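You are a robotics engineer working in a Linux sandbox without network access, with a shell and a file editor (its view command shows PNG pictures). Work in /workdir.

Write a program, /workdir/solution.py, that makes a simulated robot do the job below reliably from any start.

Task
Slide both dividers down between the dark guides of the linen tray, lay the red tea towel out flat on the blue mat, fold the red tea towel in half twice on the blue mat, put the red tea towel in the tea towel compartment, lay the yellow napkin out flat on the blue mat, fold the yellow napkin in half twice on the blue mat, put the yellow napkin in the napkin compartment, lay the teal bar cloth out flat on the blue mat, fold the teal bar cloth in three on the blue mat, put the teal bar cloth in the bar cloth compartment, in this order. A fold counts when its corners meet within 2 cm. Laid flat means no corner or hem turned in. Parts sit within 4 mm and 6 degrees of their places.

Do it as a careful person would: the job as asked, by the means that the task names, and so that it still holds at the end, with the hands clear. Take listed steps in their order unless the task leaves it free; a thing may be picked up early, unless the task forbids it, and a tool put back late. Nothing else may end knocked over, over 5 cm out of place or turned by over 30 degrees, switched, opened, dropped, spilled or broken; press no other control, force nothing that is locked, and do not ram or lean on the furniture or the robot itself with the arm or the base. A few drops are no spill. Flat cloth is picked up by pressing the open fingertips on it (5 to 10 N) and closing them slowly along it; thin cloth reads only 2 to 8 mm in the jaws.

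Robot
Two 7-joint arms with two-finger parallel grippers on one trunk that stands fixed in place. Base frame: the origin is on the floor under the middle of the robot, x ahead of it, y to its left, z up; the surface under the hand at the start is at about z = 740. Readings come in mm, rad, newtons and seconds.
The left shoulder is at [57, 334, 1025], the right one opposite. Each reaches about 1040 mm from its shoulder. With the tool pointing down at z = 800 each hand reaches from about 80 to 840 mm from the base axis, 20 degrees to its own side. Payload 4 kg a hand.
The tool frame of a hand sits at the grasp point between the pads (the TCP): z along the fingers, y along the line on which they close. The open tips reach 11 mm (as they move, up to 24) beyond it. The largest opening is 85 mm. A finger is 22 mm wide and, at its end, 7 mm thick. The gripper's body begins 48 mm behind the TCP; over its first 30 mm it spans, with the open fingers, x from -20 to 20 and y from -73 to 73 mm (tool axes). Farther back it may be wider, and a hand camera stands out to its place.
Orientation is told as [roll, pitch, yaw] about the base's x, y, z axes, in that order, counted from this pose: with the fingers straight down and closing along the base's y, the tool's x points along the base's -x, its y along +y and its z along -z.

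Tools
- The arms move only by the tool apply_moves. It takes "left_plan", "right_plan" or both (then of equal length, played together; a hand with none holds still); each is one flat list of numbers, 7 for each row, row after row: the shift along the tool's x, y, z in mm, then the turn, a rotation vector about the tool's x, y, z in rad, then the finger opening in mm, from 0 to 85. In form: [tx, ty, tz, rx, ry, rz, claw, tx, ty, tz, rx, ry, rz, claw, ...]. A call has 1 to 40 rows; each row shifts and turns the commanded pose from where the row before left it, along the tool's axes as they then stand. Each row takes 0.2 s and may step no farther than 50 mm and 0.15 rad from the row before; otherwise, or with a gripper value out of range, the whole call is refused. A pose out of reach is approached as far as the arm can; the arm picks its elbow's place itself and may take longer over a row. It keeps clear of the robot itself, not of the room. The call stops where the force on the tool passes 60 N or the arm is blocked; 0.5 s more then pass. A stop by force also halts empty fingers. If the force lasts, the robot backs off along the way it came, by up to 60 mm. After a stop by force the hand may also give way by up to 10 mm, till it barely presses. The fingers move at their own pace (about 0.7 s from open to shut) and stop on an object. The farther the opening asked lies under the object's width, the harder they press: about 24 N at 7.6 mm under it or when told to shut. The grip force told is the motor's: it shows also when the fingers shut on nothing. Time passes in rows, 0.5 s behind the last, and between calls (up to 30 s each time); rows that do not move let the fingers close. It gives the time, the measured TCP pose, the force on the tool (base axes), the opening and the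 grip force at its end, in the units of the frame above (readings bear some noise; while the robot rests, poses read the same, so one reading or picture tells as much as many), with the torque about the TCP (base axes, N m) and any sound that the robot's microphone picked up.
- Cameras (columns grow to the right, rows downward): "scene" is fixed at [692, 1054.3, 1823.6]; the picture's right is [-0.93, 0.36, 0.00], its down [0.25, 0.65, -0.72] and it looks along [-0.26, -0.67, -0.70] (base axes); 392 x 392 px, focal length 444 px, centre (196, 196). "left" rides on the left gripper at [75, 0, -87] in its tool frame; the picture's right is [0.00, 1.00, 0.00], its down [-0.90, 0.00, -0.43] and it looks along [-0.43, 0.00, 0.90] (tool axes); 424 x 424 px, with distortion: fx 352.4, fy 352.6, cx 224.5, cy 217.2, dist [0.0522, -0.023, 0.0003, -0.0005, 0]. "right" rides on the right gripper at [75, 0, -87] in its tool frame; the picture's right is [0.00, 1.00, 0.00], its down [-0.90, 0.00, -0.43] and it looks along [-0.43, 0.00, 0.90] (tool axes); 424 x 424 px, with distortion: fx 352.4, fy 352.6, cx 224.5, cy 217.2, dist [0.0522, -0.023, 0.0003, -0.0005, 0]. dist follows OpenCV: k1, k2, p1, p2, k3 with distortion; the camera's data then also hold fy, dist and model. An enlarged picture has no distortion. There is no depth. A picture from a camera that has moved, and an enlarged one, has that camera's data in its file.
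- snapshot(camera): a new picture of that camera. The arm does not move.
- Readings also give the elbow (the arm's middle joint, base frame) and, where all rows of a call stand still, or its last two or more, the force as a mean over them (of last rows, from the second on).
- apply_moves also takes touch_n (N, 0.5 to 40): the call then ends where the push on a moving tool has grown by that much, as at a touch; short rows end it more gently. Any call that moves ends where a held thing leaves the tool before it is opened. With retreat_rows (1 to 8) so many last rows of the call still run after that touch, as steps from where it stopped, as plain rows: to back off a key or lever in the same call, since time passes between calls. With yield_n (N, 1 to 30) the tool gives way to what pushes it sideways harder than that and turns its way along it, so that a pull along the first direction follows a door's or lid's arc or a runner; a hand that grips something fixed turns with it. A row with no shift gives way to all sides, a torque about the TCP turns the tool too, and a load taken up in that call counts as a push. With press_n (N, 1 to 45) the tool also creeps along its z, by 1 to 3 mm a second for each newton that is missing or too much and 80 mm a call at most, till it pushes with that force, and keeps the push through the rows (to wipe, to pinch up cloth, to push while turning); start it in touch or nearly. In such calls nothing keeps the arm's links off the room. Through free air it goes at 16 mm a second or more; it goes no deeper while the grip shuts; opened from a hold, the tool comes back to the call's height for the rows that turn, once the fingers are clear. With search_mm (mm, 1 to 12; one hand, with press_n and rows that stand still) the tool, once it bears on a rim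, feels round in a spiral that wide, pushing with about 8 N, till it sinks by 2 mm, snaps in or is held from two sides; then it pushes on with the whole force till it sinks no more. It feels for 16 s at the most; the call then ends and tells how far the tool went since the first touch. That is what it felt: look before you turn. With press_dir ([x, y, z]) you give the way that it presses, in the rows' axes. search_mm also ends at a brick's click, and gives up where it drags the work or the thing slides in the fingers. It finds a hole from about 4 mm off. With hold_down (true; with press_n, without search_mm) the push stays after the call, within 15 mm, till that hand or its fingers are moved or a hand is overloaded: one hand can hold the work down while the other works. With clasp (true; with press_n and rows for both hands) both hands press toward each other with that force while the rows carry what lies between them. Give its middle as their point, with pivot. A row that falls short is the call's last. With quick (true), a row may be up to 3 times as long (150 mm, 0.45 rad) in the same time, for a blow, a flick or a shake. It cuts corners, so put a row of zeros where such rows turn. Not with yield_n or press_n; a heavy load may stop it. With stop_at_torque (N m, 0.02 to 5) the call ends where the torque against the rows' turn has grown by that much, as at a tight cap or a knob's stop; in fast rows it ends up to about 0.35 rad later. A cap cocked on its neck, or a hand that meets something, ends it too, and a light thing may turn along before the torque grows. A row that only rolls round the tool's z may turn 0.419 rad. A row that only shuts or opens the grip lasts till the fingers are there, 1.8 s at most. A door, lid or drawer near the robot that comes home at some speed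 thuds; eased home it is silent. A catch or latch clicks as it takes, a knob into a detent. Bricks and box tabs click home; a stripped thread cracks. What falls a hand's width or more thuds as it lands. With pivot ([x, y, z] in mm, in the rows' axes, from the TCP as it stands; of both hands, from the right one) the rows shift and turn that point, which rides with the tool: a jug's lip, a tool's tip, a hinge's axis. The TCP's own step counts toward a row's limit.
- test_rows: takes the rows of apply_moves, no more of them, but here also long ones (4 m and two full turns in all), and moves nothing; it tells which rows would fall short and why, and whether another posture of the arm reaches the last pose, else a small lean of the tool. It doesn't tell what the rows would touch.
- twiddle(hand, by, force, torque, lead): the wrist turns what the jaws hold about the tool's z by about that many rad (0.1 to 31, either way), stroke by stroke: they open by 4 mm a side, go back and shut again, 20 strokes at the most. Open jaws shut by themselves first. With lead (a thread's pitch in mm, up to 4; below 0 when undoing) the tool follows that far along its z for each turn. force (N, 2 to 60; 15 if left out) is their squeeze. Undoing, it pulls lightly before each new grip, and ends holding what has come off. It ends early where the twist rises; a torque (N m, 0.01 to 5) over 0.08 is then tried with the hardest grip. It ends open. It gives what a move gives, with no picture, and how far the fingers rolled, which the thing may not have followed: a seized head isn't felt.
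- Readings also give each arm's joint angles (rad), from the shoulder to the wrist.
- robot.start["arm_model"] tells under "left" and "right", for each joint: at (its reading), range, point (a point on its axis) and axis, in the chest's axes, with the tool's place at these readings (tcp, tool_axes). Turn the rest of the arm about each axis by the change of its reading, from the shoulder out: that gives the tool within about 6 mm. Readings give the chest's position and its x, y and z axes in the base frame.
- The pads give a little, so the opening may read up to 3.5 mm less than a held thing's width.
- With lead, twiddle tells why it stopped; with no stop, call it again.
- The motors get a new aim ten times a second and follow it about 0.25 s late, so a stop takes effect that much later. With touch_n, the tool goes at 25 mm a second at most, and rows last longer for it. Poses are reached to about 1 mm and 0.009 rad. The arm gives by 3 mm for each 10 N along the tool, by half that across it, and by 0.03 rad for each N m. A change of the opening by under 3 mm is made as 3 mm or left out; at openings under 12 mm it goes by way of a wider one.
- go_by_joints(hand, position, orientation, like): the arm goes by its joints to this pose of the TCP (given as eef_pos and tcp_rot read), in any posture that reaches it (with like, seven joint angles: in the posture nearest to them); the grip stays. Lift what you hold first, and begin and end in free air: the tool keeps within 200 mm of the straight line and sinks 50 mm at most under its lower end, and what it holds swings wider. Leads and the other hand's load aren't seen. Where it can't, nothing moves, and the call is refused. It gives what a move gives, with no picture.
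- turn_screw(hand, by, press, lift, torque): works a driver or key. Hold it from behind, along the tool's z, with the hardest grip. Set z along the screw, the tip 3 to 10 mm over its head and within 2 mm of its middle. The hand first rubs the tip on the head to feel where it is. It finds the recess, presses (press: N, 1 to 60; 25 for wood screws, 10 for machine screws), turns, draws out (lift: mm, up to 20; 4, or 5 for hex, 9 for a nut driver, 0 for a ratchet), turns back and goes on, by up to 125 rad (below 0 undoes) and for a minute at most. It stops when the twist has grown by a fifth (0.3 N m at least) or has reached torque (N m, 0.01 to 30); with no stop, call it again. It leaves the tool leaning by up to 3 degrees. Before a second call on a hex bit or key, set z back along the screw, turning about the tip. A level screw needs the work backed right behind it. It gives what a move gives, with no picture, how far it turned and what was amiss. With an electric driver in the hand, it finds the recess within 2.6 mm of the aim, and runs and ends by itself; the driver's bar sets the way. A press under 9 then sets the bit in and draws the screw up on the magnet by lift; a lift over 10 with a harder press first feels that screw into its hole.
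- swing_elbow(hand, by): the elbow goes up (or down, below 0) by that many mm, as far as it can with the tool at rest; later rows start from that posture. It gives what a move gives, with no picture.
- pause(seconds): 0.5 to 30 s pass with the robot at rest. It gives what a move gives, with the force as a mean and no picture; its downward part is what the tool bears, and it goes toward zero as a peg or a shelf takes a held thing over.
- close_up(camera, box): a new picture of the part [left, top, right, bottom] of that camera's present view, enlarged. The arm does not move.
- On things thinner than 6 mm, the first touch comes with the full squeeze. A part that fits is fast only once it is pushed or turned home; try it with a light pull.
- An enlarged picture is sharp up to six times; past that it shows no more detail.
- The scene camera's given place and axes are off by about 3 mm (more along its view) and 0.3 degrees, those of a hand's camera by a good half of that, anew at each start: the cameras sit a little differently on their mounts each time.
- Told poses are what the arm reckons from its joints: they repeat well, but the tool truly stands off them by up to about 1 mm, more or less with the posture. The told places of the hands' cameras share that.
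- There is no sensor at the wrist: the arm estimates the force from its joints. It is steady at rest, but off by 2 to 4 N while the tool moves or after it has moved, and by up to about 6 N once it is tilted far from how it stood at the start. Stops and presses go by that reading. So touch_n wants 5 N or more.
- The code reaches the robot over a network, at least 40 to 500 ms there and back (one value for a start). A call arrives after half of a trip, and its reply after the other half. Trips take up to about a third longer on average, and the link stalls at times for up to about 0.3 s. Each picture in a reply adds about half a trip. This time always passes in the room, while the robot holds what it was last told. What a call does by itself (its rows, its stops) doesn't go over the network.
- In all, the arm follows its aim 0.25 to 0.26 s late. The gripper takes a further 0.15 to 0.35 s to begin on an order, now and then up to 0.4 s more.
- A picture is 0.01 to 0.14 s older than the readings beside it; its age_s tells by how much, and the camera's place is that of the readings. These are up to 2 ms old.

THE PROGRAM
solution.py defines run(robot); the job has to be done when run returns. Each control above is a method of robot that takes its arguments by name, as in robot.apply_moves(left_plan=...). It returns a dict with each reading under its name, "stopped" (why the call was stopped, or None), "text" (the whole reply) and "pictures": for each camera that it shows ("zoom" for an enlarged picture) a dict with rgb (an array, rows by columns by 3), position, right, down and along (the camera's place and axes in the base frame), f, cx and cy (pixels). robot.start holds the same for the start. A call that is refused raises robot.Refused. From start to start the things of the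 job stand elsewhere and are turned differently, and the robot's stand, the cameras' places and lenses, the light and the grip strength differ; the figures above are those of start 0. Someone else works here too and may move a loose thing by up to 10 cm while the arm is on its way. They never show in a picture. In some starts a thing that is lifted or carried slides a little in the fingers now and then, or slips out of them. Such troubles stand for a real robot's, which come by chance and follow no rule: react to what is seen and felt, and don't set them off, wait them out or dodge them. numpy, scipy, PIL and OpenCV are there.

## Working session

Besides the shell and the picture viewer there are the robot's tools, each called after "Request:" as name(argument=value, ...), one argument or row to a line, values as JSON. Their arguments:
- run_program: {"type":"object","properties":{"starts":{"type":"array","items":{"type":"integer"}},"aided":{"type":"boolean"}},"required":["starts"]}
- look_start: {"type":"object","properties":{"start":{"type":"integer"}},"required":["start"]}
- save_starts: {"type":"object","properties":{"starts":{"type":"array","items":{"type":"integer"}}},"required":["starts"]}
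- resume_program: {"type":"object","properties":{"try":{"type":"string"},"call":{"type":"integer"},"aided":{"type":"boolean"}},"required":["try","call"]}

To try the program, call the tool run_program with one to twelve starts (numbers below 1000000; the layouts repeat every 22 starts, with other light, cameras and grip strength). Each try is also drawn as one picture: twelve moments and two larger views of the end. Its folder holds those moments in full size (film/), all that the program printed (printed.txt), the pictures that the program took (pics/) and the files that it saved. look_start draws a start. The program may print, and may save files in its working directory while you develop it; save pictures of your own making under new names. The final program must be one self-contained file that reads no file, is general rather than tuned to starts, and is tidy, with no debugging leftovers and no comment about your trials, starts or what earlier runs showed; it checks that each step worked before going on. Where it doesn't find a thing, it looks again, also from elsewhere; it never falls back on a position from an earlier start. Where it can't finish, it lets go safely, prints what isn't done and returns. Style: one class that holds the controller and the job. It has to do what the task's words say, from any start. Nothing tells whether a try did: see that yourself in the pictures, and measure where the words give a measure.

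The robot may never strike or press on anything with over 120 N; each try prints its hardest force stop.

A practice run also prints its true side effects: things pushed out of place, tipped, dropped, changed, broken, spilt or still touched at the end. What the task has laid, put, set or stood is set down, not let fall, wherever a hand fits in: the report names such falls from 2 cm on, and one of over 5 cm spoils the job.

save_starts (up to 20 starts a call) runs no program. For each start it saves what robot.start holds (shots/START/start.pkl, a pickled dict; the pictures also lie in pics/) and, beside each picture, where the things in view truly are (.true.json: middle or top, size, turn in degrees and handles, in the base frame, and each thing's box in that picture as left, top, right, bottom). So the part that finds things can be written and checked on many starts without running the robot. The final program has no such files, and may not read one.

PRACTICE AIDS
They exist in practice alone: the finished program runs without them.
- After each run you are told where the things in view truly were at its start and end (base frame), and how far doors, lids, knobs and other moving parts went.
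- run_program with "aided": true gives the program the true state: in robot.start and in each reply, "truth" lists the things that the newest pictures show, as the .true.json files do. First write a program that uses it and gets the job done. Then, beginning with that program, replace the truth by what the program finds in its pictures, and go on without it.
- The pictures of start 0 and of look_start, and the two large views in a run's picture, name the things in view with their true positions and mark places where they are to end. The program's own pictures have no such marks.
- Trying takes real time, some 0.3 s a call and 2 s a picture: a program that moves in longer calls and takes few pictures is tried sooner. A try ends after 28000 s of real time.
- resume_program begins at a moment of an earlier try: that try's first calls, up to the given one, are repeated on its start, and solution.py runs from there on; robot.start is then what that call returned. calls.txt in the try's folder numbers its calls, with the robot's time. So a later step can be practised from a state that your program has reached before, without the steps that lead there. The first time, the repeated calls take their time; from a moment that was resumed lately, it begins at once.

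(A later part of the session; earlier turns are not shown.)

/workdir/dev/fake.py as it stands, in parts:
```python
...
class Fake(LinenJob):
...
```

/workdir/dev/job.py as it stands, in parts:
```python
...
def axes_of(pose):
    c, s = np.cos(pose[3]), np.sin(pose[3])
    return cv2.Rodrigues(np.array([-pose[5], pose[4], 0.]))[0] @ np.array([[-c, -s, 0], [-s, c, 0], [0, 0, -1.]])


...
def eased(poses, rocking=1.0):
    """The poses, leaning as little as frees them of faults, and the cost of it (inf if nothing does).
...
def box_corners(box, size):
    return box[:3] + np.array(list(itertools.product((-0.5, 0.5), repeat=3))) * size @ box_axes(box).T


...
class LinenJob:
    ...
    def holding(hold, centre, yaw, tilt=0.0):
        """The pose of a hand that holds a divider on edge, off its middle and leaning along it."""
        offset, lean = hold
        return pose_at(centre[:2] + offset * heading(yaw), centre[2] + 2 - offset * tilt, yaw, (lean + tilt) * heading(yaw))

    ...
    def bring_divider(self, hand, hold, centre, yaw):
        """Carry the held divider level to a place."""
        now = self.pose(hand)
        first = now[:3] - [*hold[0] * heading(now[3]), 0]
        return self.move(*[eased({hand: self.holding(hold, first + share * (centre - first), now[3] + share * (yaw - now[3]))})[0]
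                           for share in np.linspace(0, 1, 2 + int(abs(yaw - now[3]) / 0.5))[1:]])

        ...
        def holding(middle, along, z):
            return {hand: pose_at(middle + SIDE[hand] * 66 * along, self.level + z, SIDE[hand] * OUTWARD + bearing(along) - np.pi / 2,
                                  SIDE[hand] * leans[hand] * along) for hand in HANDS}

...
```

View /workdir/runs/077_start160/film.png

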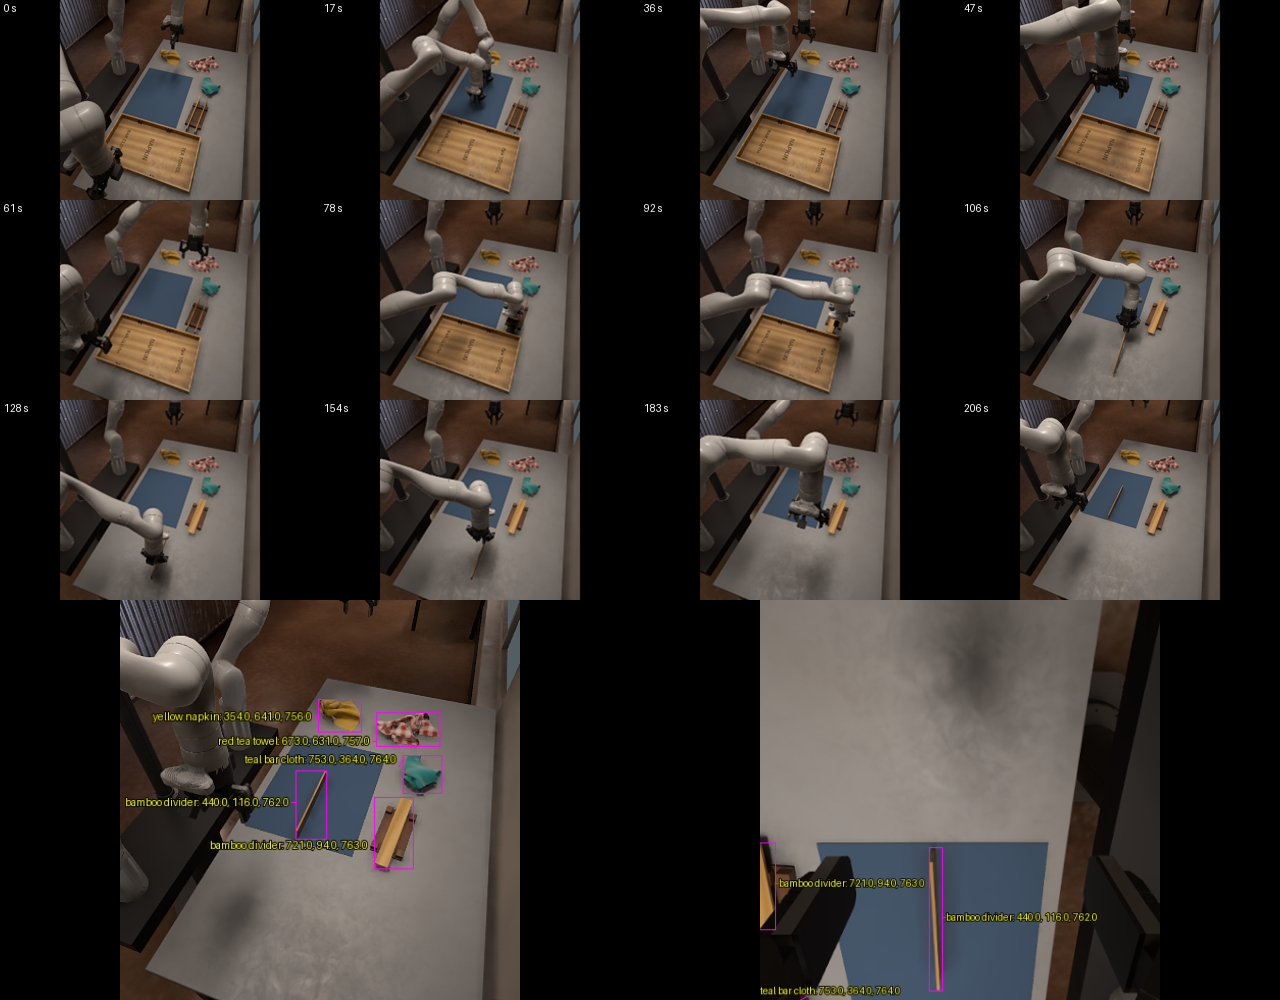

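```bash
cd /workdir/dev; python3 - <<'E'
from fake import *
c = Fake([440, 210]); hold = (-80, -0.4); c.P['right'] = eased({'right': np.array([738.62, 15.45, 847, -4.8, -0.03, -0.4])})[0]['right']
def play(path, grips=None, **o):
    for p in path[::2]:
        p = p['right']; rel = axes_of(c.holding(hold, np.zeros(3), 0)); corners = box_corners(np.zeros(6), DIVIDER) - c.holding(hold, np.zeros(3), 0)[:3]
        W = p[:3] + corners @ rel @ axes_of(p).T; print(p.round(2), W[W[:, 2].argmin()].round())
    return True
c.play = play; c.bring_divider('right', hold, np.array([585.8, -210, 853]), -1.57)
E
cd ..; for n in 164 167; do echo == $n; grep -v "    \. " runs/077_start$n/log.txt | grep -v "tray_has_moved$\|tray_has_moved False\|> dividers_in" | cut -c1-200 | grep -v "^ \|^job" | head -n 75; done
```

```text
[741.97   5.86 847.71  -4.68  -0.04  -0.41] [741. -52. 825.]
[748.66 -13.33 849.14  -4.45  -0.04  -0.43] [762. -70. 827.]
[753.82 -28.62 850.07  -4.22  -0.04  -0.42] [664. 169. 819.]
[757.46 -40.02 850.5   -3.99  -0.05  -0.39] [632. 134. 801.]
[757.99 -48.61 850.93  -3.76  -0.06  -0.35] [605.  92. 779.]
[755.42 -54.4  851.36  -3.53  -0.07  -0.29] [583.  45. 758.]
[748.83 -59.05 851.79  -3.3   -0.07  -0.22] [565.  -8. 742.]
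[738.21 -62.57 852.21  -3.07  -0.06  -0.14] [553. -64. 734.]
[723.47 -66.87 852.64  -2.84  -0.05  -0.05] [ 546. -122.  736.]
[704.63 -71.94 853.07  -2.61  -0.03   0.05] [ 540. -172.  748.]
[682.46 -79.55 853.5   -2.38   0.01   0.15] [ 540. -225.  770.]
[656.95 -89.68 853.93  -2.15   0.05   0.26] [ 545. -270.  799.]
[ 629.58 -103.56  854.36   -1.92    0.06    0.33] [ 557. -308.  818.]
[ 600.35 -121.19  854.79   -1.69    0.02    0.38] [ 574. -338.  828.]
== 164
[  2    24   18] > find_mat
[ 25    60   55] > tray_at [ 628.99 -533.47]
[ 33    83   74] < tray_at [ 574.81 -560.54  764.      0.      0.      0.  ]
[ 34    83   75] > fit_divider 60.50
[ 42    93   86] < dividers_in [[ 738.49 -247.72  766.      1.54    0.      0.  ], [ 788.3  -248.01  766.      1.54    0.      0.  ]]
[ 42    93   86] > take_divider right [ 738.49 -247.72  766.      1.54    0.      0.  ] [ 738.49 -247.72  768.     -1.6     0.     -0.  ]
[ 48   108   97] < take_divider False
[ 55   116  107] < dividers_in [[ 757.7  -248.48  761.58    1.55    0.      1.51], [ 787.67 -248.33  766.      1.53    0.      0.  ]]
[ 55   116  107] > take_divider right [ 787.67 -248.33  766.      1.53    0.      0.  ] [ 786.35 -248.28  768.     -4.75   -0.07   -0.4 ]
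[ 61   129  119] < take_divider True
[ 61   129  119] > slide_in [0, -0.40] [ 635.31 -560.49  768.  ] -4.71
[ 76   149  143] > is_seated [ 635.31 -560.49  768.  ] -4.71
[ 82   163  157] < is_seated True
[ 82   163  157] < slide_in True
[ 82   163  157] > fit_divider -120.50
[ 90   170  167] < dividers_in [[ 761.89 -248.85  762.62    1.52    0.      1.48]]
[ 90   170  167] > take_divider right [ 761.89 -248.85  762.62    1.52    0.      1.48] [ 762.69 -248.89  755.66   -1.62   -0.09    0.  ]
[101   198  192] < take_divider True
[101   198  192] > turn_on_edge right 0 [489.96 -60.   762.  ]
[108   219  217] < turn_on_edge [70.00, 0.00]
[108   219  217] > stand_divider left [70.00, 0.00] [489.96 -60.   762.  ] 1.57
[111   226  226] < stand_divider False
[118   231  238] RES loose 3.35 [ 623.31 -558.93  751.      1.57    0.      1.57]
[118   231  238] > take_divider right [ 623.31 -558.93  751.      1.57    0.      1.57] [ 623.31 -558.93  744.     -4.71   -0.      0.  ]
[125   250  257] < take_divider False
[132   259  271] RES loose 3.84 [ 644.31 -558.91  751.      1.57    0.      1.57]
[132   259  271] > take_divider right [ 644.31 -558.91  751.      1.57    0.      1.57] [ 644.31 -558.91  744.     -4.71   -0.      0.  ]
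[139   274  284] < take_divider False
[140   274  285] > tray_at [ 576.35 -534.47]
[144   283  295] < tray_at [ 581.45 -561.23  764.      6.28    0.      0.  ]
[151   293  310] RES loose 3.60 [ 629.95 -561.4   751.      7.87    0.      1.57]
[151   293  310] > take_divider right [ 629.95 -561.4   751.      7.87    0.      1.57] [ 629.95 -561.4   744.     -4.7    -0.     -0.  ]
[158   309  325] < take_divider False
[165   317  336] < dividers_in []
[172   325  345] < dividers_in [[491.33 -59.14 762.     1.85   0.     0.  ]]
[172   325  345] > take_divider right [491.33 -59.14 762.     1.85   0.     0.  ] [491.33 -59.14 764.    -1.29   0.     0.  ]
[178   339  358] < take_divider True
[178   339  358] > slide_in [0, 0] [ 460.95 -560.8   768.  ] -4.72
[188   356  381] < slide_in False
[188   356  381] > stand_divider right [0, 0] [489.96 -60.   762.  ] -4.72
[194   366  395] < stand_divider True
[201   373  405] < dividers_in [[489.94 -60.07 762.     1.57   0.     0.  ]]
[201   373  405] > take_divider right [489.94 -60.07 762.     1.57   0.     0.  ] [489.94 -60.07 764.    -1.58   0.    -0.  ]
[207   388  418] < take_divider True
[207   388  418] > slide_in [0, 0] [ 460.95 -560.8   768.  ] -4.72
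[223   411  449] < slide_in False
[223   411  449] > stand_divider right [0, 0] [489.96 -60.   762.  ] -4.72
[229   424  461] < stand_divider True
[236   431  470] < dividers_in [[489.5  -61.66 762.     1.56   0.     0.  ]]
[236   431  470] > take_divider right [489.5  -61.66 762.     1.56   0.     0.  ] [489.5  -61.66 764.    -1.58   0.    -0.  ]
[242   445  483] < take_divider True
[242   445  483] > slide_in [0, 0] [ 460.95 -560.8   768.  ] -4.72
[243   447  486] < slide_in False
[244   447  486] > tray_at [ 658.4  -544.39]
[252   471  511] < tray_at [ 573.86 -560.45  764.      6.28    0.      0.  ]
[259   481  528] RES loose 3.24 [ 622.36 -560.53  751.      7.85    0.      1.57]
[259   481  528] > take_divider right [ 622.36 -560.53  751.      7.85    0.      1.57] [ 622.36 -560.53  744.     -4.71   -0.      0.  ]
[266   497  544] < take_divider False
[273   503  559] RES loose 4.91 [ 640.36 -560.55  751.      7.85    0.      1.57]
[273   503  559] > take_divider right [ 640.36 -560.55  751.      7.85    0.      1.57] [ 640.36 -560.55  744.     -4.71   -0.      0.  ]
[280   520  573] < take_divider False
[287   527  587] RES loose 3.10 [ 625.36 -560.53  751.      7.85    0.      1.57]
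[293   540  599] < dividers_in []
[300   548  610] < dividers_in [[ 484.23 -167.17  762.      0.9     0.      0.  ]]
[300   548  610] > take_divider right [ 484.23 -167.17  762.      0.9     0.      0.  ] [ 484.23 -167.17  764.     -2.24    0.     -0.  ]
[306   561  622] < take_divider True
[306   561  622] > slide_in [0, 0] [ 453.36 -560.27  768.  ] -4.71
[317   578  647] < slide_in False
[317   578  647] > stand_divider right [0, 0] [489.96 -60.   762.  ] -4.71
[323   590  661] < stand_divider True
[330   596  672] < dividers_in [[490.8  -60.92 762.     1.57   0.     0.  ]]
[330   596  672] > take_divider right [490.8  -60.92 762.     1.57   0.     0.  ] [490.8  -60.92 764.    -1.57   0.     0.  ]
[336   611  685] < take_divider True
[336   611  685] > slide_in [0, 0] [ 453.36 -560.27  768.  ] -4.71
[346   628  709] < slide_in False
== 167
[  2    24   14] > find_mat
[ 20    51   45] > tray_at [ 520.94 -521.82]
[ 24    62   53] < tray_at [ 526.93 -510.19  764.      0.      0.      0.  ]
[ 25    62   54] > fit_divider 60.50
[ 33    73   67] < dividers_in [[ 726.12 -169.45  766.      1.74    0.      0.  ], [ 775.46 -159.38  766.      1.74    0.      0.  ]]
[ 33    73   67] > take_divider right [ 726.12 -169.45  766.      1.74    0.      0.  ] [ 726.12 -169.45  768.     -1.4     0.      0.  ]
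[ 39    88   78] < take_divider True
[ 39    88   78] > slide_in [0, 0] [ 587.43 -510.18  768.  ] -4.71
[ 50   107  105] < slide_in False
[ 50   107  105] > stand_divider right [0, 0] [440.63 -60.   762.  ] -4.71
[ 56   120  119] < stand_divider True
[ 63   128  128] < dividers_in [[440.68 -57.1  762.     1.58   0.     0.  ]]
[ 63   128  128] > take_divider right [440.68 -57.1  762.     1.58   0.     0.  ] [440.68 -57.1  764.    -1.56   0.     0.  ]
[ 69   143  140] < take_divider True
[ 69   143  140] > slide_in [0, 0] [ 587.43 -510.18  768.  ] -4.71
[ 80   164  164] > is_seated [ 587.43 -510.18  768.  ] -4.71
[ 86   178  175] < is_seated True
[ 86   178  175] < slide_in True
[ 86   178  175] > fit_divider -120.50
[ 94   187  186] < dividers_in [[ 775.14 -159.    766.      1.74    0.      0.  ]]
[ 94   187  186] > take_divider right [ 775.14 -159.    766.      1.74    0.      0.  ] [ 772.54 -159.45  768.     -1.4    -0.12   -0.02]
[100   203  203] < take_divider True
[100   203  203] > slide_in [0, 0] [ 406.43 -513.17  768.  ] -4.71
[111   222  231] < slide_in False
[111   222  231] > stand_divider right [0, 0] [440.63 -60.   762.  ] -4.71
[117   234  246] < stand_divider True
[124   242  256] < dividers_in [[439.91 -54.6  762.     1.58   0.     0.  ]]
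[124   242  256] > take_divider right [439.91 -54.6  762.     1.58   0.     0.  ] [439.91 -54.6  764.    -1.56   0.     0.  ]
[130   257  271] < take_divider True
[130   257  271] > slide_in [0, 0] [ 406.43 -513.17  768.  ] -4.71
[144   280  301] < slide_in False
[144   280  301] > stand_divider right [0, 0] [440.63 -60.   762.  ] -4.71
[150   293  317] < stand_divider True
[157   299  325] < dividers_in [[439.49 -55.91 762.     1.58   0.     0.  ]]
[157   299  325] > take_divider right [439.49 -55.91 762.     1.58   0.     0.  ] [439.49 -55.91 764.    -1.56   0.     0.  ]
[163   314  339] < take_divider True
[163   314  339] > slide_in [0, 0] [ 406.43 -513.17  768.  ] -4.71
[177   336  368] < slide_in False
[177   336  368] > stand_divider right [0, 0] [440.63 -60.   762.  ] -4.71
[183   349  384] < stand_divider True
[184   349  384] > tray_at [ 521.35 -520.88]
[188   360  397] < tray_at [ 527.51 -509.51  764.      6.28    0.      0.  ]
[195   370  408] < dividers_in [[440.23 -55.26 762.     1.58   0.     0.  ]]
[195   370  408] > take_divider right [440.23 -55.26 762.     1.58   0.     0.  ] [440.23 -55.26 764.    -1.56   0.     0.  ]
[201   384  423] < take_divider True
[201   384  423] > slide_in [0, 0] [ 407.01 -508.85  768.  ] -4.72
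[212   403  449] < slide_in False
[212   403  449] > stand_divider right [0, 0] [440.63 -60.   762.  ] -4.72
[218   418  466] < stand_divider True
[225   426  477] < dividers_in [[439.37 -56.09 762.     1.57   0.     0.  ]]
[225   426  477] > take_divider right [439.37 -56.09 762.     1.57   0.     0.  ] [439.37 -56.09 764.    -1.57   0.     0.  ]
[231   441  490] < take_divider True
[231   441  490] > slide_in [0, 0] [ 407.01 -508.85  768.  ] -4.72
[242   460  515] < slide_in False
[242   460  515] > stand_divider right [0, 0] [440.63 -60.   762.  ] -4.72
[248   472  529] < stand_divider True
[255   479  540] < dividers_in [[439.23 -55.8  762.     1.57   0.     0.  ]]
[255   479  540] > take_divider right [439.23 -55.8  762.     1.57   0.     0.  ] [439.23 -55.8  764.    -1.57   0.    -0.  ]
[261   493  552] < take_divider True
[261   493  552] > slide_in [0, 0] [ 407.01 -508.85  768.  ] -4.72
[271   512  576] < slide_in False
[271   512  576] > stand_divider right [0, 0] [440.63 -60.   762.  ] -4.72
[277   524  589] < stand_divider True
[284   531  601] < dividers_in [[439.82 -54.52 762.     1.57   0.     0.  ]]
[284   531  601] > take_divider right [439.82 -54.52 762.     1.57   0.     0.  ] [439.82 -54.52 764.    -1.57   0.     0.  ]
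[290   546  613] < take_divider True
[290   546  613] > slide_in [0, 0] [ 407.01 -508.85  768.  ] -4.72
[300   565  637] < slide_in False
[300   565  637] > stand_divider right [0, 0] [440.63 -60.   762.  ] -4.72
[306   577  651] < stand_divider True
[307   577  652] > tray_at [ 521.39 -520.22]
[311   589  663] < tray_at [ 527.45 -509.08  764.      6.28    0.      0.  ]
[318   600  678] < dividers_in [[440.52 -54.76 762.     1.58   0.     0.  ]]
[318   600  678] > take_divider right [440.52 -54.76 762.     1.58   0.     0.  ] [440.52 -54.76 764.    -1.57   0.     0.  ]
[324   615  691] < take_divider True
```

View /workdir/runs/077_start164/film.png

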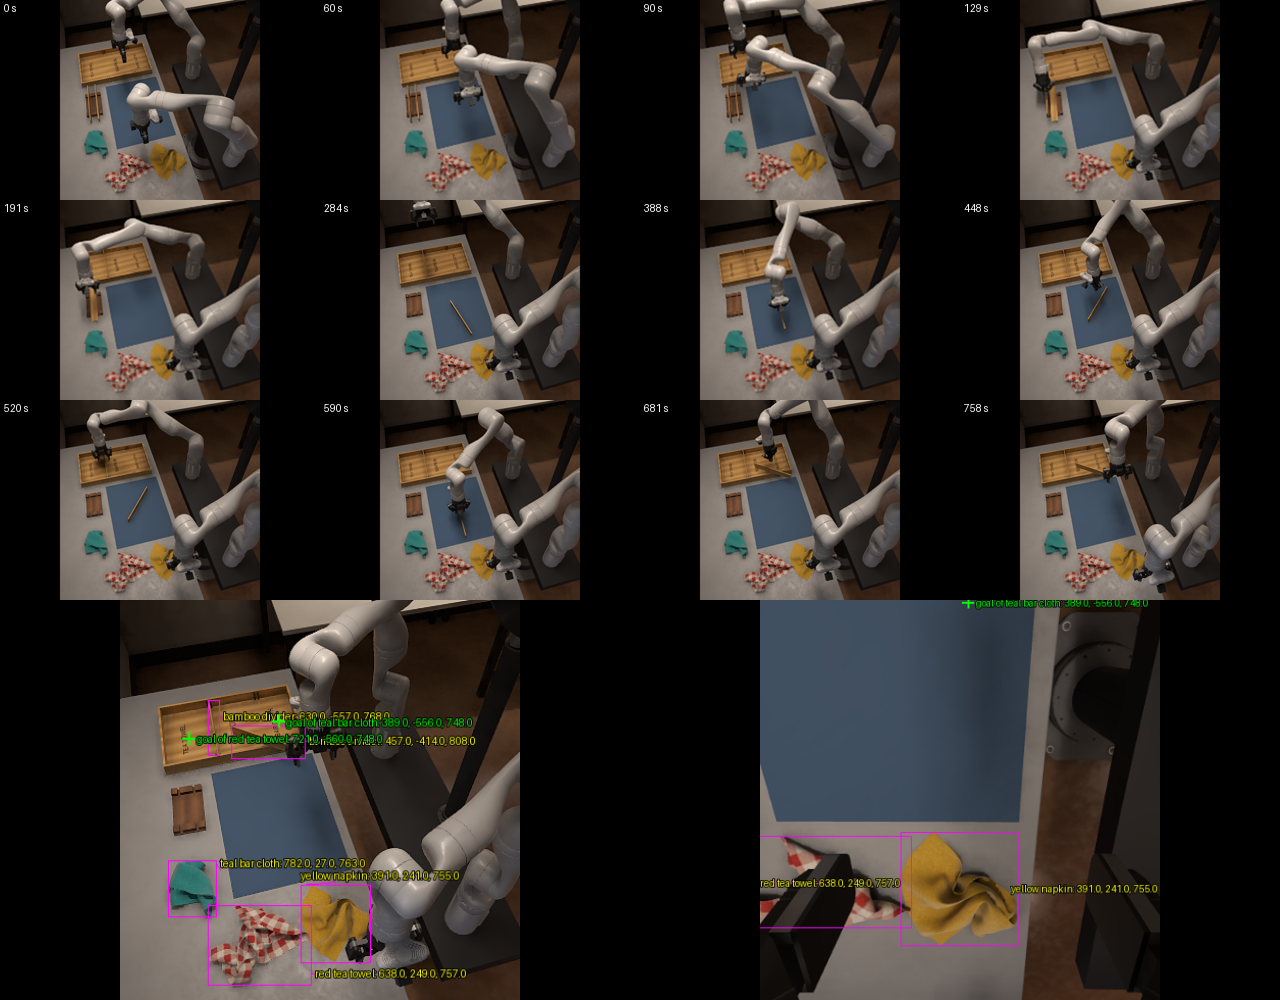

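```bash
cd /workdir; show() { awk -v a=$2 -v b=$3 '{c=substr($0,2,3)+0} c>=a && c<=b' runs/077_start$1/log.txt | grep -v "tray_has" | sed 's/; the commanded pose.*//; s/the force on the tool changed by as much as was asked/TOUCH/' | cut -c1-250; }; show 167 40 51; show 167 70 77; show 167 131 145;  echo; show 164 101 112; show 164 179 189; show 164 242 244; grep -c "slide_in False" runs/077_*/log.txt runs/075_*/log.txt | tr '\n' ' ' | sed 's/runs.07._start//g; s/.log.txt//g'
```

```text
[ 40    94   87]     . apply 28  r[ 588 -511  879] w6.0 F[ 1.1  1.7 -0.4] j[-0.4  0.7 -0.1  1.3  0.   1.1 -1.3]
[ 41    95   88]     . apply 1  r[ 588 -509  856] w6.0 F[ 1.1  1.8 -1.4] j[-0.3  0.7 -0.   1.4  0.1  1.  -1.3]
[ 43    98   92]     . apply 5 {'touch_n': 8} r[ 588 -509  833] w6.0 F[ 0.3  1.7 -0.1] j[-0.3  0.8 -0.   1.4  0.1  0.9 -1.3] M[-0.02  0.24  0.21] R[-1. 73.] G21.6
[ 44    99   93]     . apply 1  r[ 587 -511  834] w6.0 F[ 0.2  1.9 -1.8] j[-0.3  0.8 -0.   1.4  0.1  0.9 -1.3]
[ 45   100   94]     . apply 1  r[ 588 -508  833] w6.0 F[-1.2  0.7 -1.3] j[-0.3  0.8 -0.   1.4  0.1  0.9 -1.3]
[ 46   101   95]     . apply 1  r[ 587 -508  834] w6.0 F[ 0.6 -0.4 -2.7] j[-0.3  0.8  0.   1.4  0.1  0.9 -1.3]
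[ 47   102   97]     . apply 1  r[ 587 -508  833] w6.0 F[ 0.  -2.6 -1.3] j[-0.3  0.8 -0.   1.4  0.1  0.9 -1.3]
[ 48   104  101]     . apply 11 {'touch_n': 9} r[ 588 -510  817] w6.0 F[-0.3 -2.1 -1. ] j[-0.3  0.8 -0.   1.4  0.   0.9 -1.3] M[-0.16  0.09  0.04] R[-2.  7.] G22.0 stopped in row 7 (right hand): TOUCH
[ 49   106  103]     . apply 3 {'press_n': 8} r[ 588 -511  815] w6.0 F[-1.8 -1.2  6.4] j[-0.4  0.8 -0.   1.4  0.   0.9 -1.3] M[-0.37  0.03  0.11] R[-4.  7.] G21.4
[ 50   107  105]     . apply 3  r[ 588 -510  871] w6.0 F[-0.2  1.8 -1. ] j[-0.4  0.7 -0.   1.3  0.   1.1 -1.3]
[ 50   107  105] < slide_in False
[ 50   107  105] > stand_divider right [0, 0] [440.63 -60.   762.  ] -4.71
[ 51   111  110]     . apply 11  r[441 -60 874] w6.0 F[ 1.3  0.6 -0.5] j[ 0.6  0.6 -0.1  1.7  0.   0.9 -2.2]
[ 70   150  148]     . apply 28  r[ 588 -510  879] w6.0 F[-0.2  2.4  0. ] j[-0.2  0.7  0.2  1.3 -0.2  1.1 -1.1]
[ 71   151  149]     . apply 1  r[ 587 -510  857] w6.0 F[ 0.7  2.6 -0.7] j[-0.2  0.7  0.2  1.4 -0.1  1.  -1.2]
[ 73   153  153]     . apply 5 {'touch_n': 8} r[ 588 -509  832] w6.0 F[2.1 0.9 1.7] j[-0.2  0.8  0.2  1.4 -0.1  0.9 -1.2] M[-0.12  0.34  0.24] R[ 4. 70.] G22.1
[ 74   154  154]     . apply 1  r[ 587 -511  834] w6.0 F[2.  1.2 0.5] j[-0.2  0.8  0.2  1.4 -0.1  0.9 -1.2]
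[ 75   155  155]     . apply 1  r[ 587 -509  834] w6.0 F[ 1.8 -0.9  0.6] j[-0.2  0.8  0.2  1.4 -0.1  0.9 -1.2]
[ 76   156  156]     . apply 1  r[ 587 -509  833] w6.0 F[ 2.1 -3.9  1.7] j[-0.2  0.8  0.2  1.4 -0.1  0.9 -1.2]
[ 77   159  159]     . apply 11 {'touch_n': 9} r[ 586 -512  794] w6.0 F[-0.4 -2.1  1.9] j[-0.2  0.8  0.2  1.4 -0.2  0.9 -1.1] M[-0.16  0.15  0.11] R[2. 0.] G22.2 stopped in row 11 (right hand): TOUCH
[131   264  279]     . apply 28  r[ 404 -514  880] w6.0 F[ 1.   3.2 -2. ] j[ 0.   0.5  0.8  2.  -0.4  0.9 -0.6]
[132   265  281]     . apply 1  r[ 407 -512  857] w6.0 F[ 1.2  1.8 -0.7] j[ 0.1  0.5  0.8  2.  -0.4  0.7 -0.7]
[134   267  284]     . apply 5 {'touch_n': 8} r[ 406 -513  833] w6.0 F[1.  1.5 1.2] j[ 0.1  0.6  0.7  2.  -0.5  0.7 -0.6] M[-0.01  0.13 -0.05] R[ 0. 70.] G21.9
[135   268  285]     . apply 1  r[ 407 -513  834] w6.0 F[-0.2  1.4  0.4] j[ 0.1  0.6  0.7  2.  -0.5  0.7 -0.6]
[136   269  287]     . apply 1  r[ 406 -511  834] w6.0 F[0.1 0.5 0.5] j[ 0.1  0.6  0.7  2.  -0.5  0.7 -0.6]
[137   270  289]     . apply 1  r[ 406 -510  833] w6.0 F[0.3 0.7 1.4] j[ 0.1  0.6  0.7  2.  -0.5  0.7 -0.6]
[138   272  290]     . apply 1  r[ 407 -510  833] w6.0 F[-0.9  1.4  0.3] j[ 0.1  0.6  0.7  2.  -0.5  0.7 -0.6]
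[139   273  292]     . apply 1  r[ 406 -508  835] w6.0 F[-0.2 -0.9  0.6] j[ 0.1  0.6  0.7  2.  -0.5  0.7 -0.6]
[140   274  293]     . apply 1  r[ 406 -508  834] w6.0 F[-0.5 -2.5  1.7] j[ 0.1  0.6  0.7  2.1 -0.5  0.7 -0.6]
[141   275  294]     . apply 1  r[ 407 -507  833] w6.0 F[-0.2 -4.8  3. ] j[ 0.1  0.6  0.7  2.1 -0.5  0.7 -0.6]
[142   277  297]     . apply 11 {'touch_n': 9} r[ 406 -509  815] w6.0 F[ 1.  -0.6 -0.4] j[-0.   0.6  0.6  2.  -0.6  0.7 -0.5] M[-0.53  0.14 -0.21] R[-3.  5.] G21.3 stopped in row 7 (right hand): TOUCH
[143   278  299]     . apply 3 {'press_n': 8} r[ 406 -510  813] w6.0 F[-0.7 -2.8  6.9] j[-0.   0.6  0.6  2.  -0.6  0.7 -0.5] M[-0.59  0.23 -0.02] R[0. 5.] G21.9
[144   280  301]     . apply 3  r[ 406 -508  871] w6.0 F[ 1.   2.2 -1.8] j[ 0.   0.5  0.7  2.  -0.4  0.8 -0.6]
[144   280  301] < slide_in False
[144   280  301] > stand_divider right [0, 0] [440.63 -60.   762.  ] -4.71
[145   284  306]     . apply 11  r[443 -61 873] w6.0 F[ 1.4  0.7 -0.6] j[ 1.   0.6  0.7  1.7 -0.5  1.  -1.8]

[101   198  192]     . apply 4  r[ 760 -248  871] w40.1 F[-1.1  1.1  1.8] j[ 0.   1.1 -0.4  0.7  0.4  1.4  1.2]
[101   198  192] < take_divider True
[101   198  192] > turn_on_edge right 0 [489.96 -60.   762.  ]
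[102   200  193]     . apply 1  l[ 401  400 1067] w40.5 F[-0.3  0.7  1.1] j[-0.5  0.1 -0.4  1.7  0.   1.4 -1.4]
[103   204  198]     . apply 15  r[490 -74 865] w40.1 F[ 1.6  3.  -1.2] j[-0.4  0.9 -0.8  1.9 -0.5  0.5  0.3]
[104   209  205]     . apply 18  l[422 -13 898] w40.5 F[0.  0.9 0.8] j[-0.3  0.7 -0.9  2.  -0.6  0.3  0.2]
[105   211  208]     . apply 7 {'touch_n': 7} l[419 -42 871] w40.5 F[0.6 1.8 0.5] j[-0.2  0.8 -0.9  2.  -0.6  0.2  0.2] M[-0.12  0.05 -0.04] R[785.  -2.] G0.0
[106   213  210]     . apply 1  l[419 -43 872] w6.8 F[ 0.4 -1.5  3.2] j[-0.2  0.8 -0.9  2.  -0.6  0.2  0.2]
[107   214  211]     . apply 1  r[490 -75 865] w60.9 F[1.7 2.2 0. ] j[-0.4  0.9 -0.8  1.9 -0.5  0.5  0.3]
[108   219  217]     . apply 19  r[ 399 -540 1067] w60.9 F[-2.5 -0.8  2.4] j[-0.7  0.2 -0.2  1.5  0.   1.4 -1.1]
[108   219  217] < turn_on_edge [70.00, 0.00]
[108   219  217] > stand_divider left [70.00, 0.00] [489.96 -60.   762.  ] 1.57
[109   223  223]     . apply 17  l[490  10 874] w0.0 F[-1.3  0.9  0.2] j[ 0.4  0.7 -0.4  1.4  0.3  1.   0.7] stopped in row 17 (left hand): the held thing left the tool
[110   224  224]     . apply 1  l[490  10 874] w29.9 F[-1.1  1.2  0.4] j[ 0.4  0.7 -0.4  1.4  0.3  1.   0.7]
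[111   226  226]     . apply 2  l[490   9 933] w29.9 F[-1.4  1.2  0.9] j[ 0.4  0.7 -0.4  1.3  0.3  1.2  0.7]
[111   226  226] < stand_divider False
[179   345  366]     . apply 28  r[ 459 -560  880] w6.1 F[-1.5  1.5  0.6] j[-0.7  0.6 -0.2  1.7  0.1  0.9 -1.2]
[180   346  367]     . apply 1  r[ 461 -560  857] w6.1 F[-1.5  0.1  0. ] j[-0.6  0.6 -0.2  1.8  0.2  0.8 -1.3]
[182   349  370]     . apply 5 {'touch_n': 8} r[ 461 -561  837] w6.1 F[-1.1 -0.1  3.7] j[-0.6  0.6 -0.2  1.8  0.2  0.7 -1.3] M[ 0.15 -0.1   0.12] R[-5. 65.] G43.6 stopped in row 5 (right hand): TOUCH
[183   350  372]     . apply 1  r[ 461 -561  836] w6.1 F[-3.1  0.5  8.5] j[-0.6  0.6 -0.1  1.8  0.2  0.7 -1.3]
[184   351  373]     . apply 1  r[ 461 -560  836] w6.1 F[-3.  -1.4 13.6] j[-0.6  0.6 -0.1  1.8  0.2  0.7 -1.3]
[185   352  375]     . apply 1  r[ 461 -560  836] w6.1 F[-4.1 -4.9 15.8] j[-0.6  0.6 -0.1  1.8  0.2  0.7 -1.3]
[186   353  377]     . apply 11 {'touch_n': 9} r[ 462 -560  836] w6.1 F[-1.6  0.5  2.9] j[-0.6  0.6 -0.1  1.8  0.2  0.8 -1.3] M[ 0.11 -0.21  0.12] R[ 5. 63.] G43.3 stopped in row 3 (right hand): TOUCH
[187   354  379]     . apply 3 {'press_n': 8} r[ 462 -561  836] w6.1 F[-2.   1.5  7.1] j[-0.6  0.6 -0.1  1.8  0.2  0.8 -1.3] M[0.22 0.07 0.06] R[ 4. 63.] G43.8
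[188   356  381]     . apply 3  r[ 462 -560  893] w6.1 F[-0.4 -0.1  0.3] j[-0.6  0.5 -0.2  1.7  0.2  0.9 -1.2]
[188   356  381] < slide_in False
[188   356  381] > stand_divider right [0, 0] [489.96 -60.   762.  ] -4.72
[189   359  386]     . apply 12  r[491 -60 873] w6.1 F[1.3 0.3 1.1] j[ 0.4  0.7 -0.2  1.5  0.2  1.  -2.3]
[242   445  483]     . apply 4  r[490 -62 872] w6.1 F[-1.2  0.3  3. ] j[ 0.1  0.8 -0.7  1.5  0.6  1.1  0.5]
[242   445  483] < take_divider True
[242   445  483] > slide_in [0, 0] [ 460.95 -560.8   768.  ] -4.72
[243   447  486]     . apply 28  r[ 482 -211  875] w0.0 F[-3.   1.4  0. ] j[-0.1  0.6 -0.5  1.8  0.4  0.9  0. ] stopped in row 9 (right hand): the held thing left the tool
[243   447  486] < slide_in False
[244   447  486] > tray_at [ 658.4  -544.39]
156:0 157:0 158:0 159:0 160:1 161:0 162:0 163:0 164:6 165:0 166:0 167:17 132:2 133:0 134:0 135:0 136:0 137:0 138:0 139:0 140:0 141:0 142:5 143:4 
```

```bash
cd /workdir; dev/sum2.sh 077 156 157 158 159 161 162 163 165 166 | cut -c1-330; grep -h "< tray_at" runs/07[457]_*/log.txt | awk '{print $(NF-6),$(NF-5),$(NF-4)}' | tr '\n' ';' | cut -c1-1500
```

```text
=== 156

196 red: 
  [115/198] air p[2.70] hangl tip! tr=273 tr tr LEFT tip! MISS tip! MISS tip! MISS giveup 
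     [312/681] Snone 0.17 [29.99,3.11,3.32,28.19] pairs [103.   9.   9.  99.] spread 146.0 
  [312/681] air p[7.10] hangl tip! tr tr giveup 
     [414/866] Snone 0.14 [30.33,2.53,5.18,24.75] pairs [19. 83. 19. 22.] spread 107.0 
  [414/866] air p[6.10] hangl tip! tr tr RES time up
=== 157

169 yellow: 
  [98/171] air p[8.50] hangl tip! tr=275 layT 
     [160/312] S0 0.98 [0.46,0.66,0.51,0.60] pairs [267. 272. 272. 267.] spread 390.0 p[2.40,2.00] 
     [175/341] S1 0.51 [14.45,0.87,1.14,11.71][0.49,0.65,0.87] pairs [10. 10. 10. 10.] spread 281.0 p[2.40] held2.0 
     [204/386] S2 0.26 [9.90,0.63,16.87][0.11,0.63,0.31] pairs [10.  8. 13.  8.] spread 18.0 MEET mat est 18.8 spread 18.0 p[2.40] held3.1 PUT [0.19, 0.08, -0.63] spread 30.0 PUT [0.28, 0.39, 0.25] spread 30.0 MEET tray est 41.3 spread 30.0 
  [246/453] air p[2.40] hangr tip! tr=275 layT 
     [316/619] Snone 0.75 [7.54,1.71,1.07,9.89] pairs [255. 126. 126. 194.] spread 379.0 
  [316/619] air p[2.00] hangl tip! tr=275 layT 
     [367/738] S0 0.98 [0.38,0.59,0.34,0.50] pairs [273. 265. 265. 273.] spread 385.0 p[2.00,2.00] 
     [381/764] S1 0.5 [14.55,0.47,0.46,11.85][0.35,0.35,0.36] pairs [4. 4. 2. 2.] spread 274.0 p[2.40] held2.0 
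     [410/808] S2 0.27 [9.55,0.46,16.37][0.60,0.46,0.81] pairs [5. 5. 1. 1.] spread 12.0 MEET mat est 12.8 spread 12.0 p[9.50] held2.0 
     [438/851] Snone 0.25 [0.68,2.00,2.31] pairs [8. 8. 3. 3.] spread 39.0 
  [438/851] air p[2.40] hangl tip? tip! tr=275 layT 
     [564/1113] Snone 0.95 [1.31,2.81,3.73,0.91] pairs [231. 261. 242. 231.] spread 384.0 RES time up
=== 158

184 red: 
  [93/189] air p[2.70] hangl tip! tr=273 tr LEFT tr=412 layT 
     [201/556] Snone 0.96 [1.44,0.72,0.62,1.32] pairs [272. 272. 269. 269.] spread 490.0 
  [201/556] air p[2.40] hangl tip! tr tr tip! tr=273 tr=412 layT 
     [331/920] Snone 0.9 [3.27,1.69,0.88,4.27] pairs [217. 217. 275. 275.] spread 482.0 
  [331/920] air p[1.90] hangl tip! tr=273 tr=412 layT 
     [412/1171] S0 0.99 [0.46,0.74,0.43,0.40] pairs [276. 276. 275. 275.] spread 496.0 p[2.40,2.40] 
     [426/1202] S1 0.51 [17.38,0.61,0.64,13.72][0.44,0.38,0.59] pairs [3. 3. 6. 6.] spread 416.0 p[7.60] held2.4 
     [455/1256] S2 0.27 [9.63,0.55,25.85][0.45,0.55,1.06] pairs [ 3.  3.  6. 16.] spread 21.0 MEET mat est 22.9 spread 21.0 slide 
     [468/1284] S2 0.26 [0.53,0.61,1.07] pairs [ 3.  3.  6. 16.] spread 21.0 MEET mat est 24.3 spread 21.0 p[10.00] held3.5 PUT [0.01, 0.33, -1.68] spread 32.0 PUT [0.09, 0.49, -1.68] spread 32.0 MEET tray est 36.2 spread 32.0 RES time up
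=== 159

172 yellow: 
  [94/174] air p[1.90] hangl tip? tip! tr=275 layT 
     [201/397] S0 0.97 [0.72,0.50,0.29,0.62] pairs [273. 266. 266. 273.] spread 390.0 p[1.90,1.90] 
     [215/423] S1 0.5 [14.51,0.76,0.87,11.84][0.40,0.57,0.63] pairs [8. 8. 4. 4.] spread 279.0 p[1.90] held1.6 
     [244/473] Snone 0.27 [9.12,1.22,14.98][1.47,1.22,2.21] pairs [  9.   9.  29. 106.] spread 129.0 
  [244/473] air p[2.40] hangl tip! tr=275 layT 
     [308/631] S0 0.98 [0.36,0.45,0.50,0.29] pairs [269. 268. 268. 268.] spread 383.0 p[1.90,1.90] 
     [322/660] S1 0.5 [14.49,0.34,0.44,11.68][0.43,0.25,0.37] pairs [ 0.  0. 21. 21.] spread 271.0 p[1.90] held1.9 
     [351/707] S2 0.26 [9.73,0.68,16.17][0.24,0.68,1.02] pairs [ 0.  0. 12. 17.] spread 23.0 MEET mat est 14.2 spread 23.0 p[2.70] held2.7 PUT [0.05, 0.30, -0.75] spread 21.0 PUT [0.37, 0.34, -0.25] spread 21.0 MEET tray est 12.6 spread 21.0 
775 teal: 
  [395/781] air p[7.60] hangl tip! tr=247 layT 
     [466/964] S0 1.0 [0.13,0.39,0.40,0.30] pairs [241. 241. 243. 247.] spread 348.0 p[6.50,4.90] 
     [478/986] S1 0.36 [17.73,1.07,1.21,12.90][0.39,0.87,0.86] pairs [97. 75. 75. 97.] spread 255.0 p[14.30,12.40] PUT [0.07, 0.62, 0.00] spread 251.0 PUT [0.08, 0.27, -1.13] spread 251.0 
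1025 red: RES time up
=== 161

162 red: 
  [103/164] air p[2.80] hangl giveup 
     [152/242] Snone 0.14 [31.37,2.32,37.86,16.72] pairs [51. 37. 65. 37.] spread 111.0 
  [152/242] air p[3.20] hangl tip! tr=273 tr=412 layT 
     [235/489] S0 0.99 [0.22,0.65,0.75,0.25] pairs [276. 276. 274. 274.] spread 495.0 p[2.80,2.80] 
     [249/513] S1 0.51 [17.38,0.62,0.61,13.70][0.43,0.38,0.59] pairs [4. 4. 4. 4.] spread 417.0 p[10.00] held2.4 
     [278/556] Snone 0.27 [9.42,1.03,25.86][0.85,1.03,1.86] pairs [20.  6.  4.  4.] spread 25.0 
  [278/556] air p[7.60] hangl tip! giveup 
     [384/726] Snone 0.17 [29.97,2.64,2.39,27.83] pairs [83. 11. 11. 28.] spread 108.0 
  [384/726] air p[8.80] hangl tip! tr=273 tr=412 layT 
     [470/924] S0 0.99 [0.21,0.40,0.49,0.47] pairs [274. 274. 274. 274.] spread 495.0 p[2.40,2.40] 
     [484/946] Snone 0.48 [19.19,2.35,1.31,15.93][1.63,1.46,0.56] pairs [9. 9. 7. 7.] spread 417.0 RES time up
=== 162

159 yellow: 
  [96/161] air p[2.90] hangl tip! tr tr tip! tr=275 layT 
     [216/400] S0 0.97 [0.51,0.59,0.47,0.86] pairs [268. 268. 270. 274.] spread 390.0 p[1.90,1.90] 
     [234/447] S1 0.51 [14.27,0.72,0.86,11.45][0.73,0.54,0.87] pairs [12. 10. 10. 12.] spread 282.0 p[1.90] held1.9 
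     [263/487] S2 0.26 [9.58,0.23,16.40][0.54,0.23,0.78] pairs [1. 9. 9. 1.] spread 13.0 MEET mat est 13.0 spread 13.0 p[2.90] held2.9 PUT [0.03, 0.19, -1.33] spread 17.0 PUT [0.16, 0.52, -1.33] spread 17.0 MEET tray est 22.3 spread 17.0 
  [305/549] air p[1.90] hangr tip? tip! tr=275 layT 
     [410/753] S0 0.98 [0.17,0.58,0.68,0.43] pairs [267. 268. 268. 267.] spread 388.0 p[1.90,1.90] 
     [424/783] S1 0.5 [14.28,0.71,0.91,11.65][0.71,0.53,0.75] pairs [11. 11.  9.  9.] spread 277.0 p[7.20] held1.9 
     [453/825] S2 0.26 [9.68,0.70,16.37][0.35,0.70,0.82] pairs [10.  4.  8.  4.] spread 14.0 MEET mat est 14.0 spread 14.0 p[3.10] held2.9 PUT [0.45, 0.14, -0.88] spread 25.0 PUT [0.15, 0.80, 1.38] spread 25.0 RES time up
=== 163

157 red: 
  [100/161] air p[4.80] hangl tip! tr=273 tr=412 layT 
     [178/373] S0 0.99 [0.21,0.53,0.57,0.40] pairs [274. 274. 275. 275.] spread 496.0 p[2.40,2.40] 
     [192/396] S1 0.49 [17.48,0.78,0.43,14.14][0.32,0.48,0.54] pairs [4. 4. 4. 4.] spread 417.0 p[2.80] held2.4 
     [221/439] Snone 0.27 [9.35,0.55,25.74][1.00,0.55,1.58] pairs [5. 5. 5. 5.] spread 16.0 
  [221/439] air p[3.20] hangl tip! tip! MISS giveup 
     [350/645] Snone 0.16 [30.29,2.22,2.91,26.30] pairs [77. 53.  9.  9.] spread 89.0 
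  [350/645] air p[3.60] hangl tip! giveup 
     [460/809] Snone 0.2 [28.78,3.14,3.44,24.45] pairs [43. 64. 37. 37.] spread 112.0 
  [460/809] air p[5.60] hangl tip! tr LEFT tr RES time up
=== 165

139 red: 
  [99/141] air p[2.80] hangl tip! tr LEFT LEFT=273 tr=412 layT 
     [181/349] S0 0.98 [0.41,0.80,0.53,0.86] pairs [274. 274. 264. 264.] spread 501.0 p[2.40,9.70] giveup 
     [201/382] Snone 0.93 [2.13,0.85,0.94,2.58][17.86,0.53,16.79] pairs [273. 273. 254. 254.] spread 490.0 
  [201/382] air p[2.00] hangl tip! tr=412 layT 
     [247/492] Snone 0.98 [0.34,1.36,1.25,1.04] pairs [273. 273. 266. 266.] spread 496.0 
  [247/492] air p[2.00] hangl tip! MISS tip! tr=273 tr tr LEFT tip! tr=412 layT 
     [405/842] S0 0.98 [0.03,0.66,0.58,0.63] pairs [276. 276. 271. 271.] spread 497.0 p[2.40,2.40] 
     [419/866] S1 0.5 [17.79,1.12,0.86,14.13][0.04,0.70,0.76] pairs [4. 4. 2. 2.] spread 418.0 p[2.40] held2.4 
     [448/908] Snone 0.26 [9.50,0.38,25.90][0.71,0.38,1.30] pairs [6. 7. 3. 3.] spread 16.0 
  [448/908] air p[6.00] hangl giveup 
     [513/1000] Snone 0.2 [28.63,1.97,3.20,27.43] pairs [12. 12.  1.  1.] spread 26.0 RES time up
=== 166

154 yellow: 
  [97/155] air p[4.10] hangl tip? tip? MISS tip! tr=275 layT 
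     [285/462] S0 0.97 [0.47,0.51,0.37,0.59] pairs [270. 270. 273. 275.] spread 390.0 p[2.40,2.40] 
     [299/487] S1 0.5 [14.23,0.49,0.66,11.50][0.78,0.37,0.66] pairs [7. 6. 6. 7.] spread 280.0 p[1.50] held2.0 
     [328/531] S2 0.26 [9.70,0.24,16.47][0.31,0.24,0.72] pairs [0. 6. 6. 0.] spread 10.0 MEET mat est 14.8 spread 10.0 p[9.50] held3.2 PUT [0.05, 0.16, -1.30] spread 21.0 PUT [0.04, 0.39, -1.30] spread 21.0 MEET tray est 21.0 spread 21.0 
591 teal: 
  [370/594] air p[6.50] hangl tip! tr=247 layT 
     [420/727] S0 0.99 [0.02,0.61,0.67,0.45] pairs [238. 238. 246. 247.] spread 350.0 p[5.60,6.00] 
     [432/744] S1 0.39 [16.93,0.77,1.02,12.19][1.30,0.63,1.31] pairs [94. 86. 86. 94.] spread 260.0 p[12.80,14.80] PUT [1.03, 0.57, 0.63] spread 244.0 
  [448/780] air p[12.80] hangl tip! MISS tip! tr=247 layT 
     [524/937] S0 1.0 [0.59,0.26,0.32,0.38] pairs [246. 248. 248. 246.] spread 351.0 p[4.80,4.40] 
     [536/954] S1 0.37 [17.44,0.54,0.71,12.36][0.21,0.44,0.47] pairs [89. 89. 75. 75.] spread 256.0 p[13.60,12.40] PUT [0.45, 0.93, 0.63] spread 254.0 PUT [0.32, 0.63, 0.18] spread 254.0 
988 red: RES time up
574.05 -559.28 764.;525.08 -409.82 764.;525.41 -409.6 764.;524.41 -411.16 764.;524.7 -509.61 764.;524.71 -511.78 764.;523.95 -510.88 764.;524.51 -411.09 764.;524.5 -411.02 764.;525.84 -510.27 764.;526.05 -510.8 764.;524.9 -509.59 764.;525.9 -510.99 764.;525.34 -508.8 764.;475.04 -410.15 764.;526.36 -409.8 764.;525.09 -409.4 764.;522.87 -409.8 764.;522.95 -408.9 764.;574.35 -461.29 764.;524.71 -411.12 764.;525.15 -510.34 764.;524.67 -510.38 764.;524.74 -509.25 764.;525.41 -209.13 764.;525.65 -209.13 764.;576.48 -461.02 764.;523.51 -461.99 764.;524.99 -411.08 764.;524.49 -411.02 764.;574.5 -561.68 764.;574.46 -559.73 764.;579.45 -560.19 764.;525.87 -410.04 764.;525.61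 -408.36 764.;526.51 -409.97 764.;526.67 -510. 764.;526.43 -506.99 764.;525.96 -510.33 764.;525.27 -209.98 764.;575.03 -461.97 764.;524.59 -460.76 764.;523.15 -409.71 764.;574.81 -560.54 764.;581.45 -561.23 764.;573.86 -560.45 764.;577.1 -559.38 764.;525.2 -410.65 764.;525.65 -412.18 764.;526.93 -510.19 764.;527.51 -509.51 764.;527.45 -509.08 764.;527.62 -507.17 764.;527.81 -506.47 764.;
```

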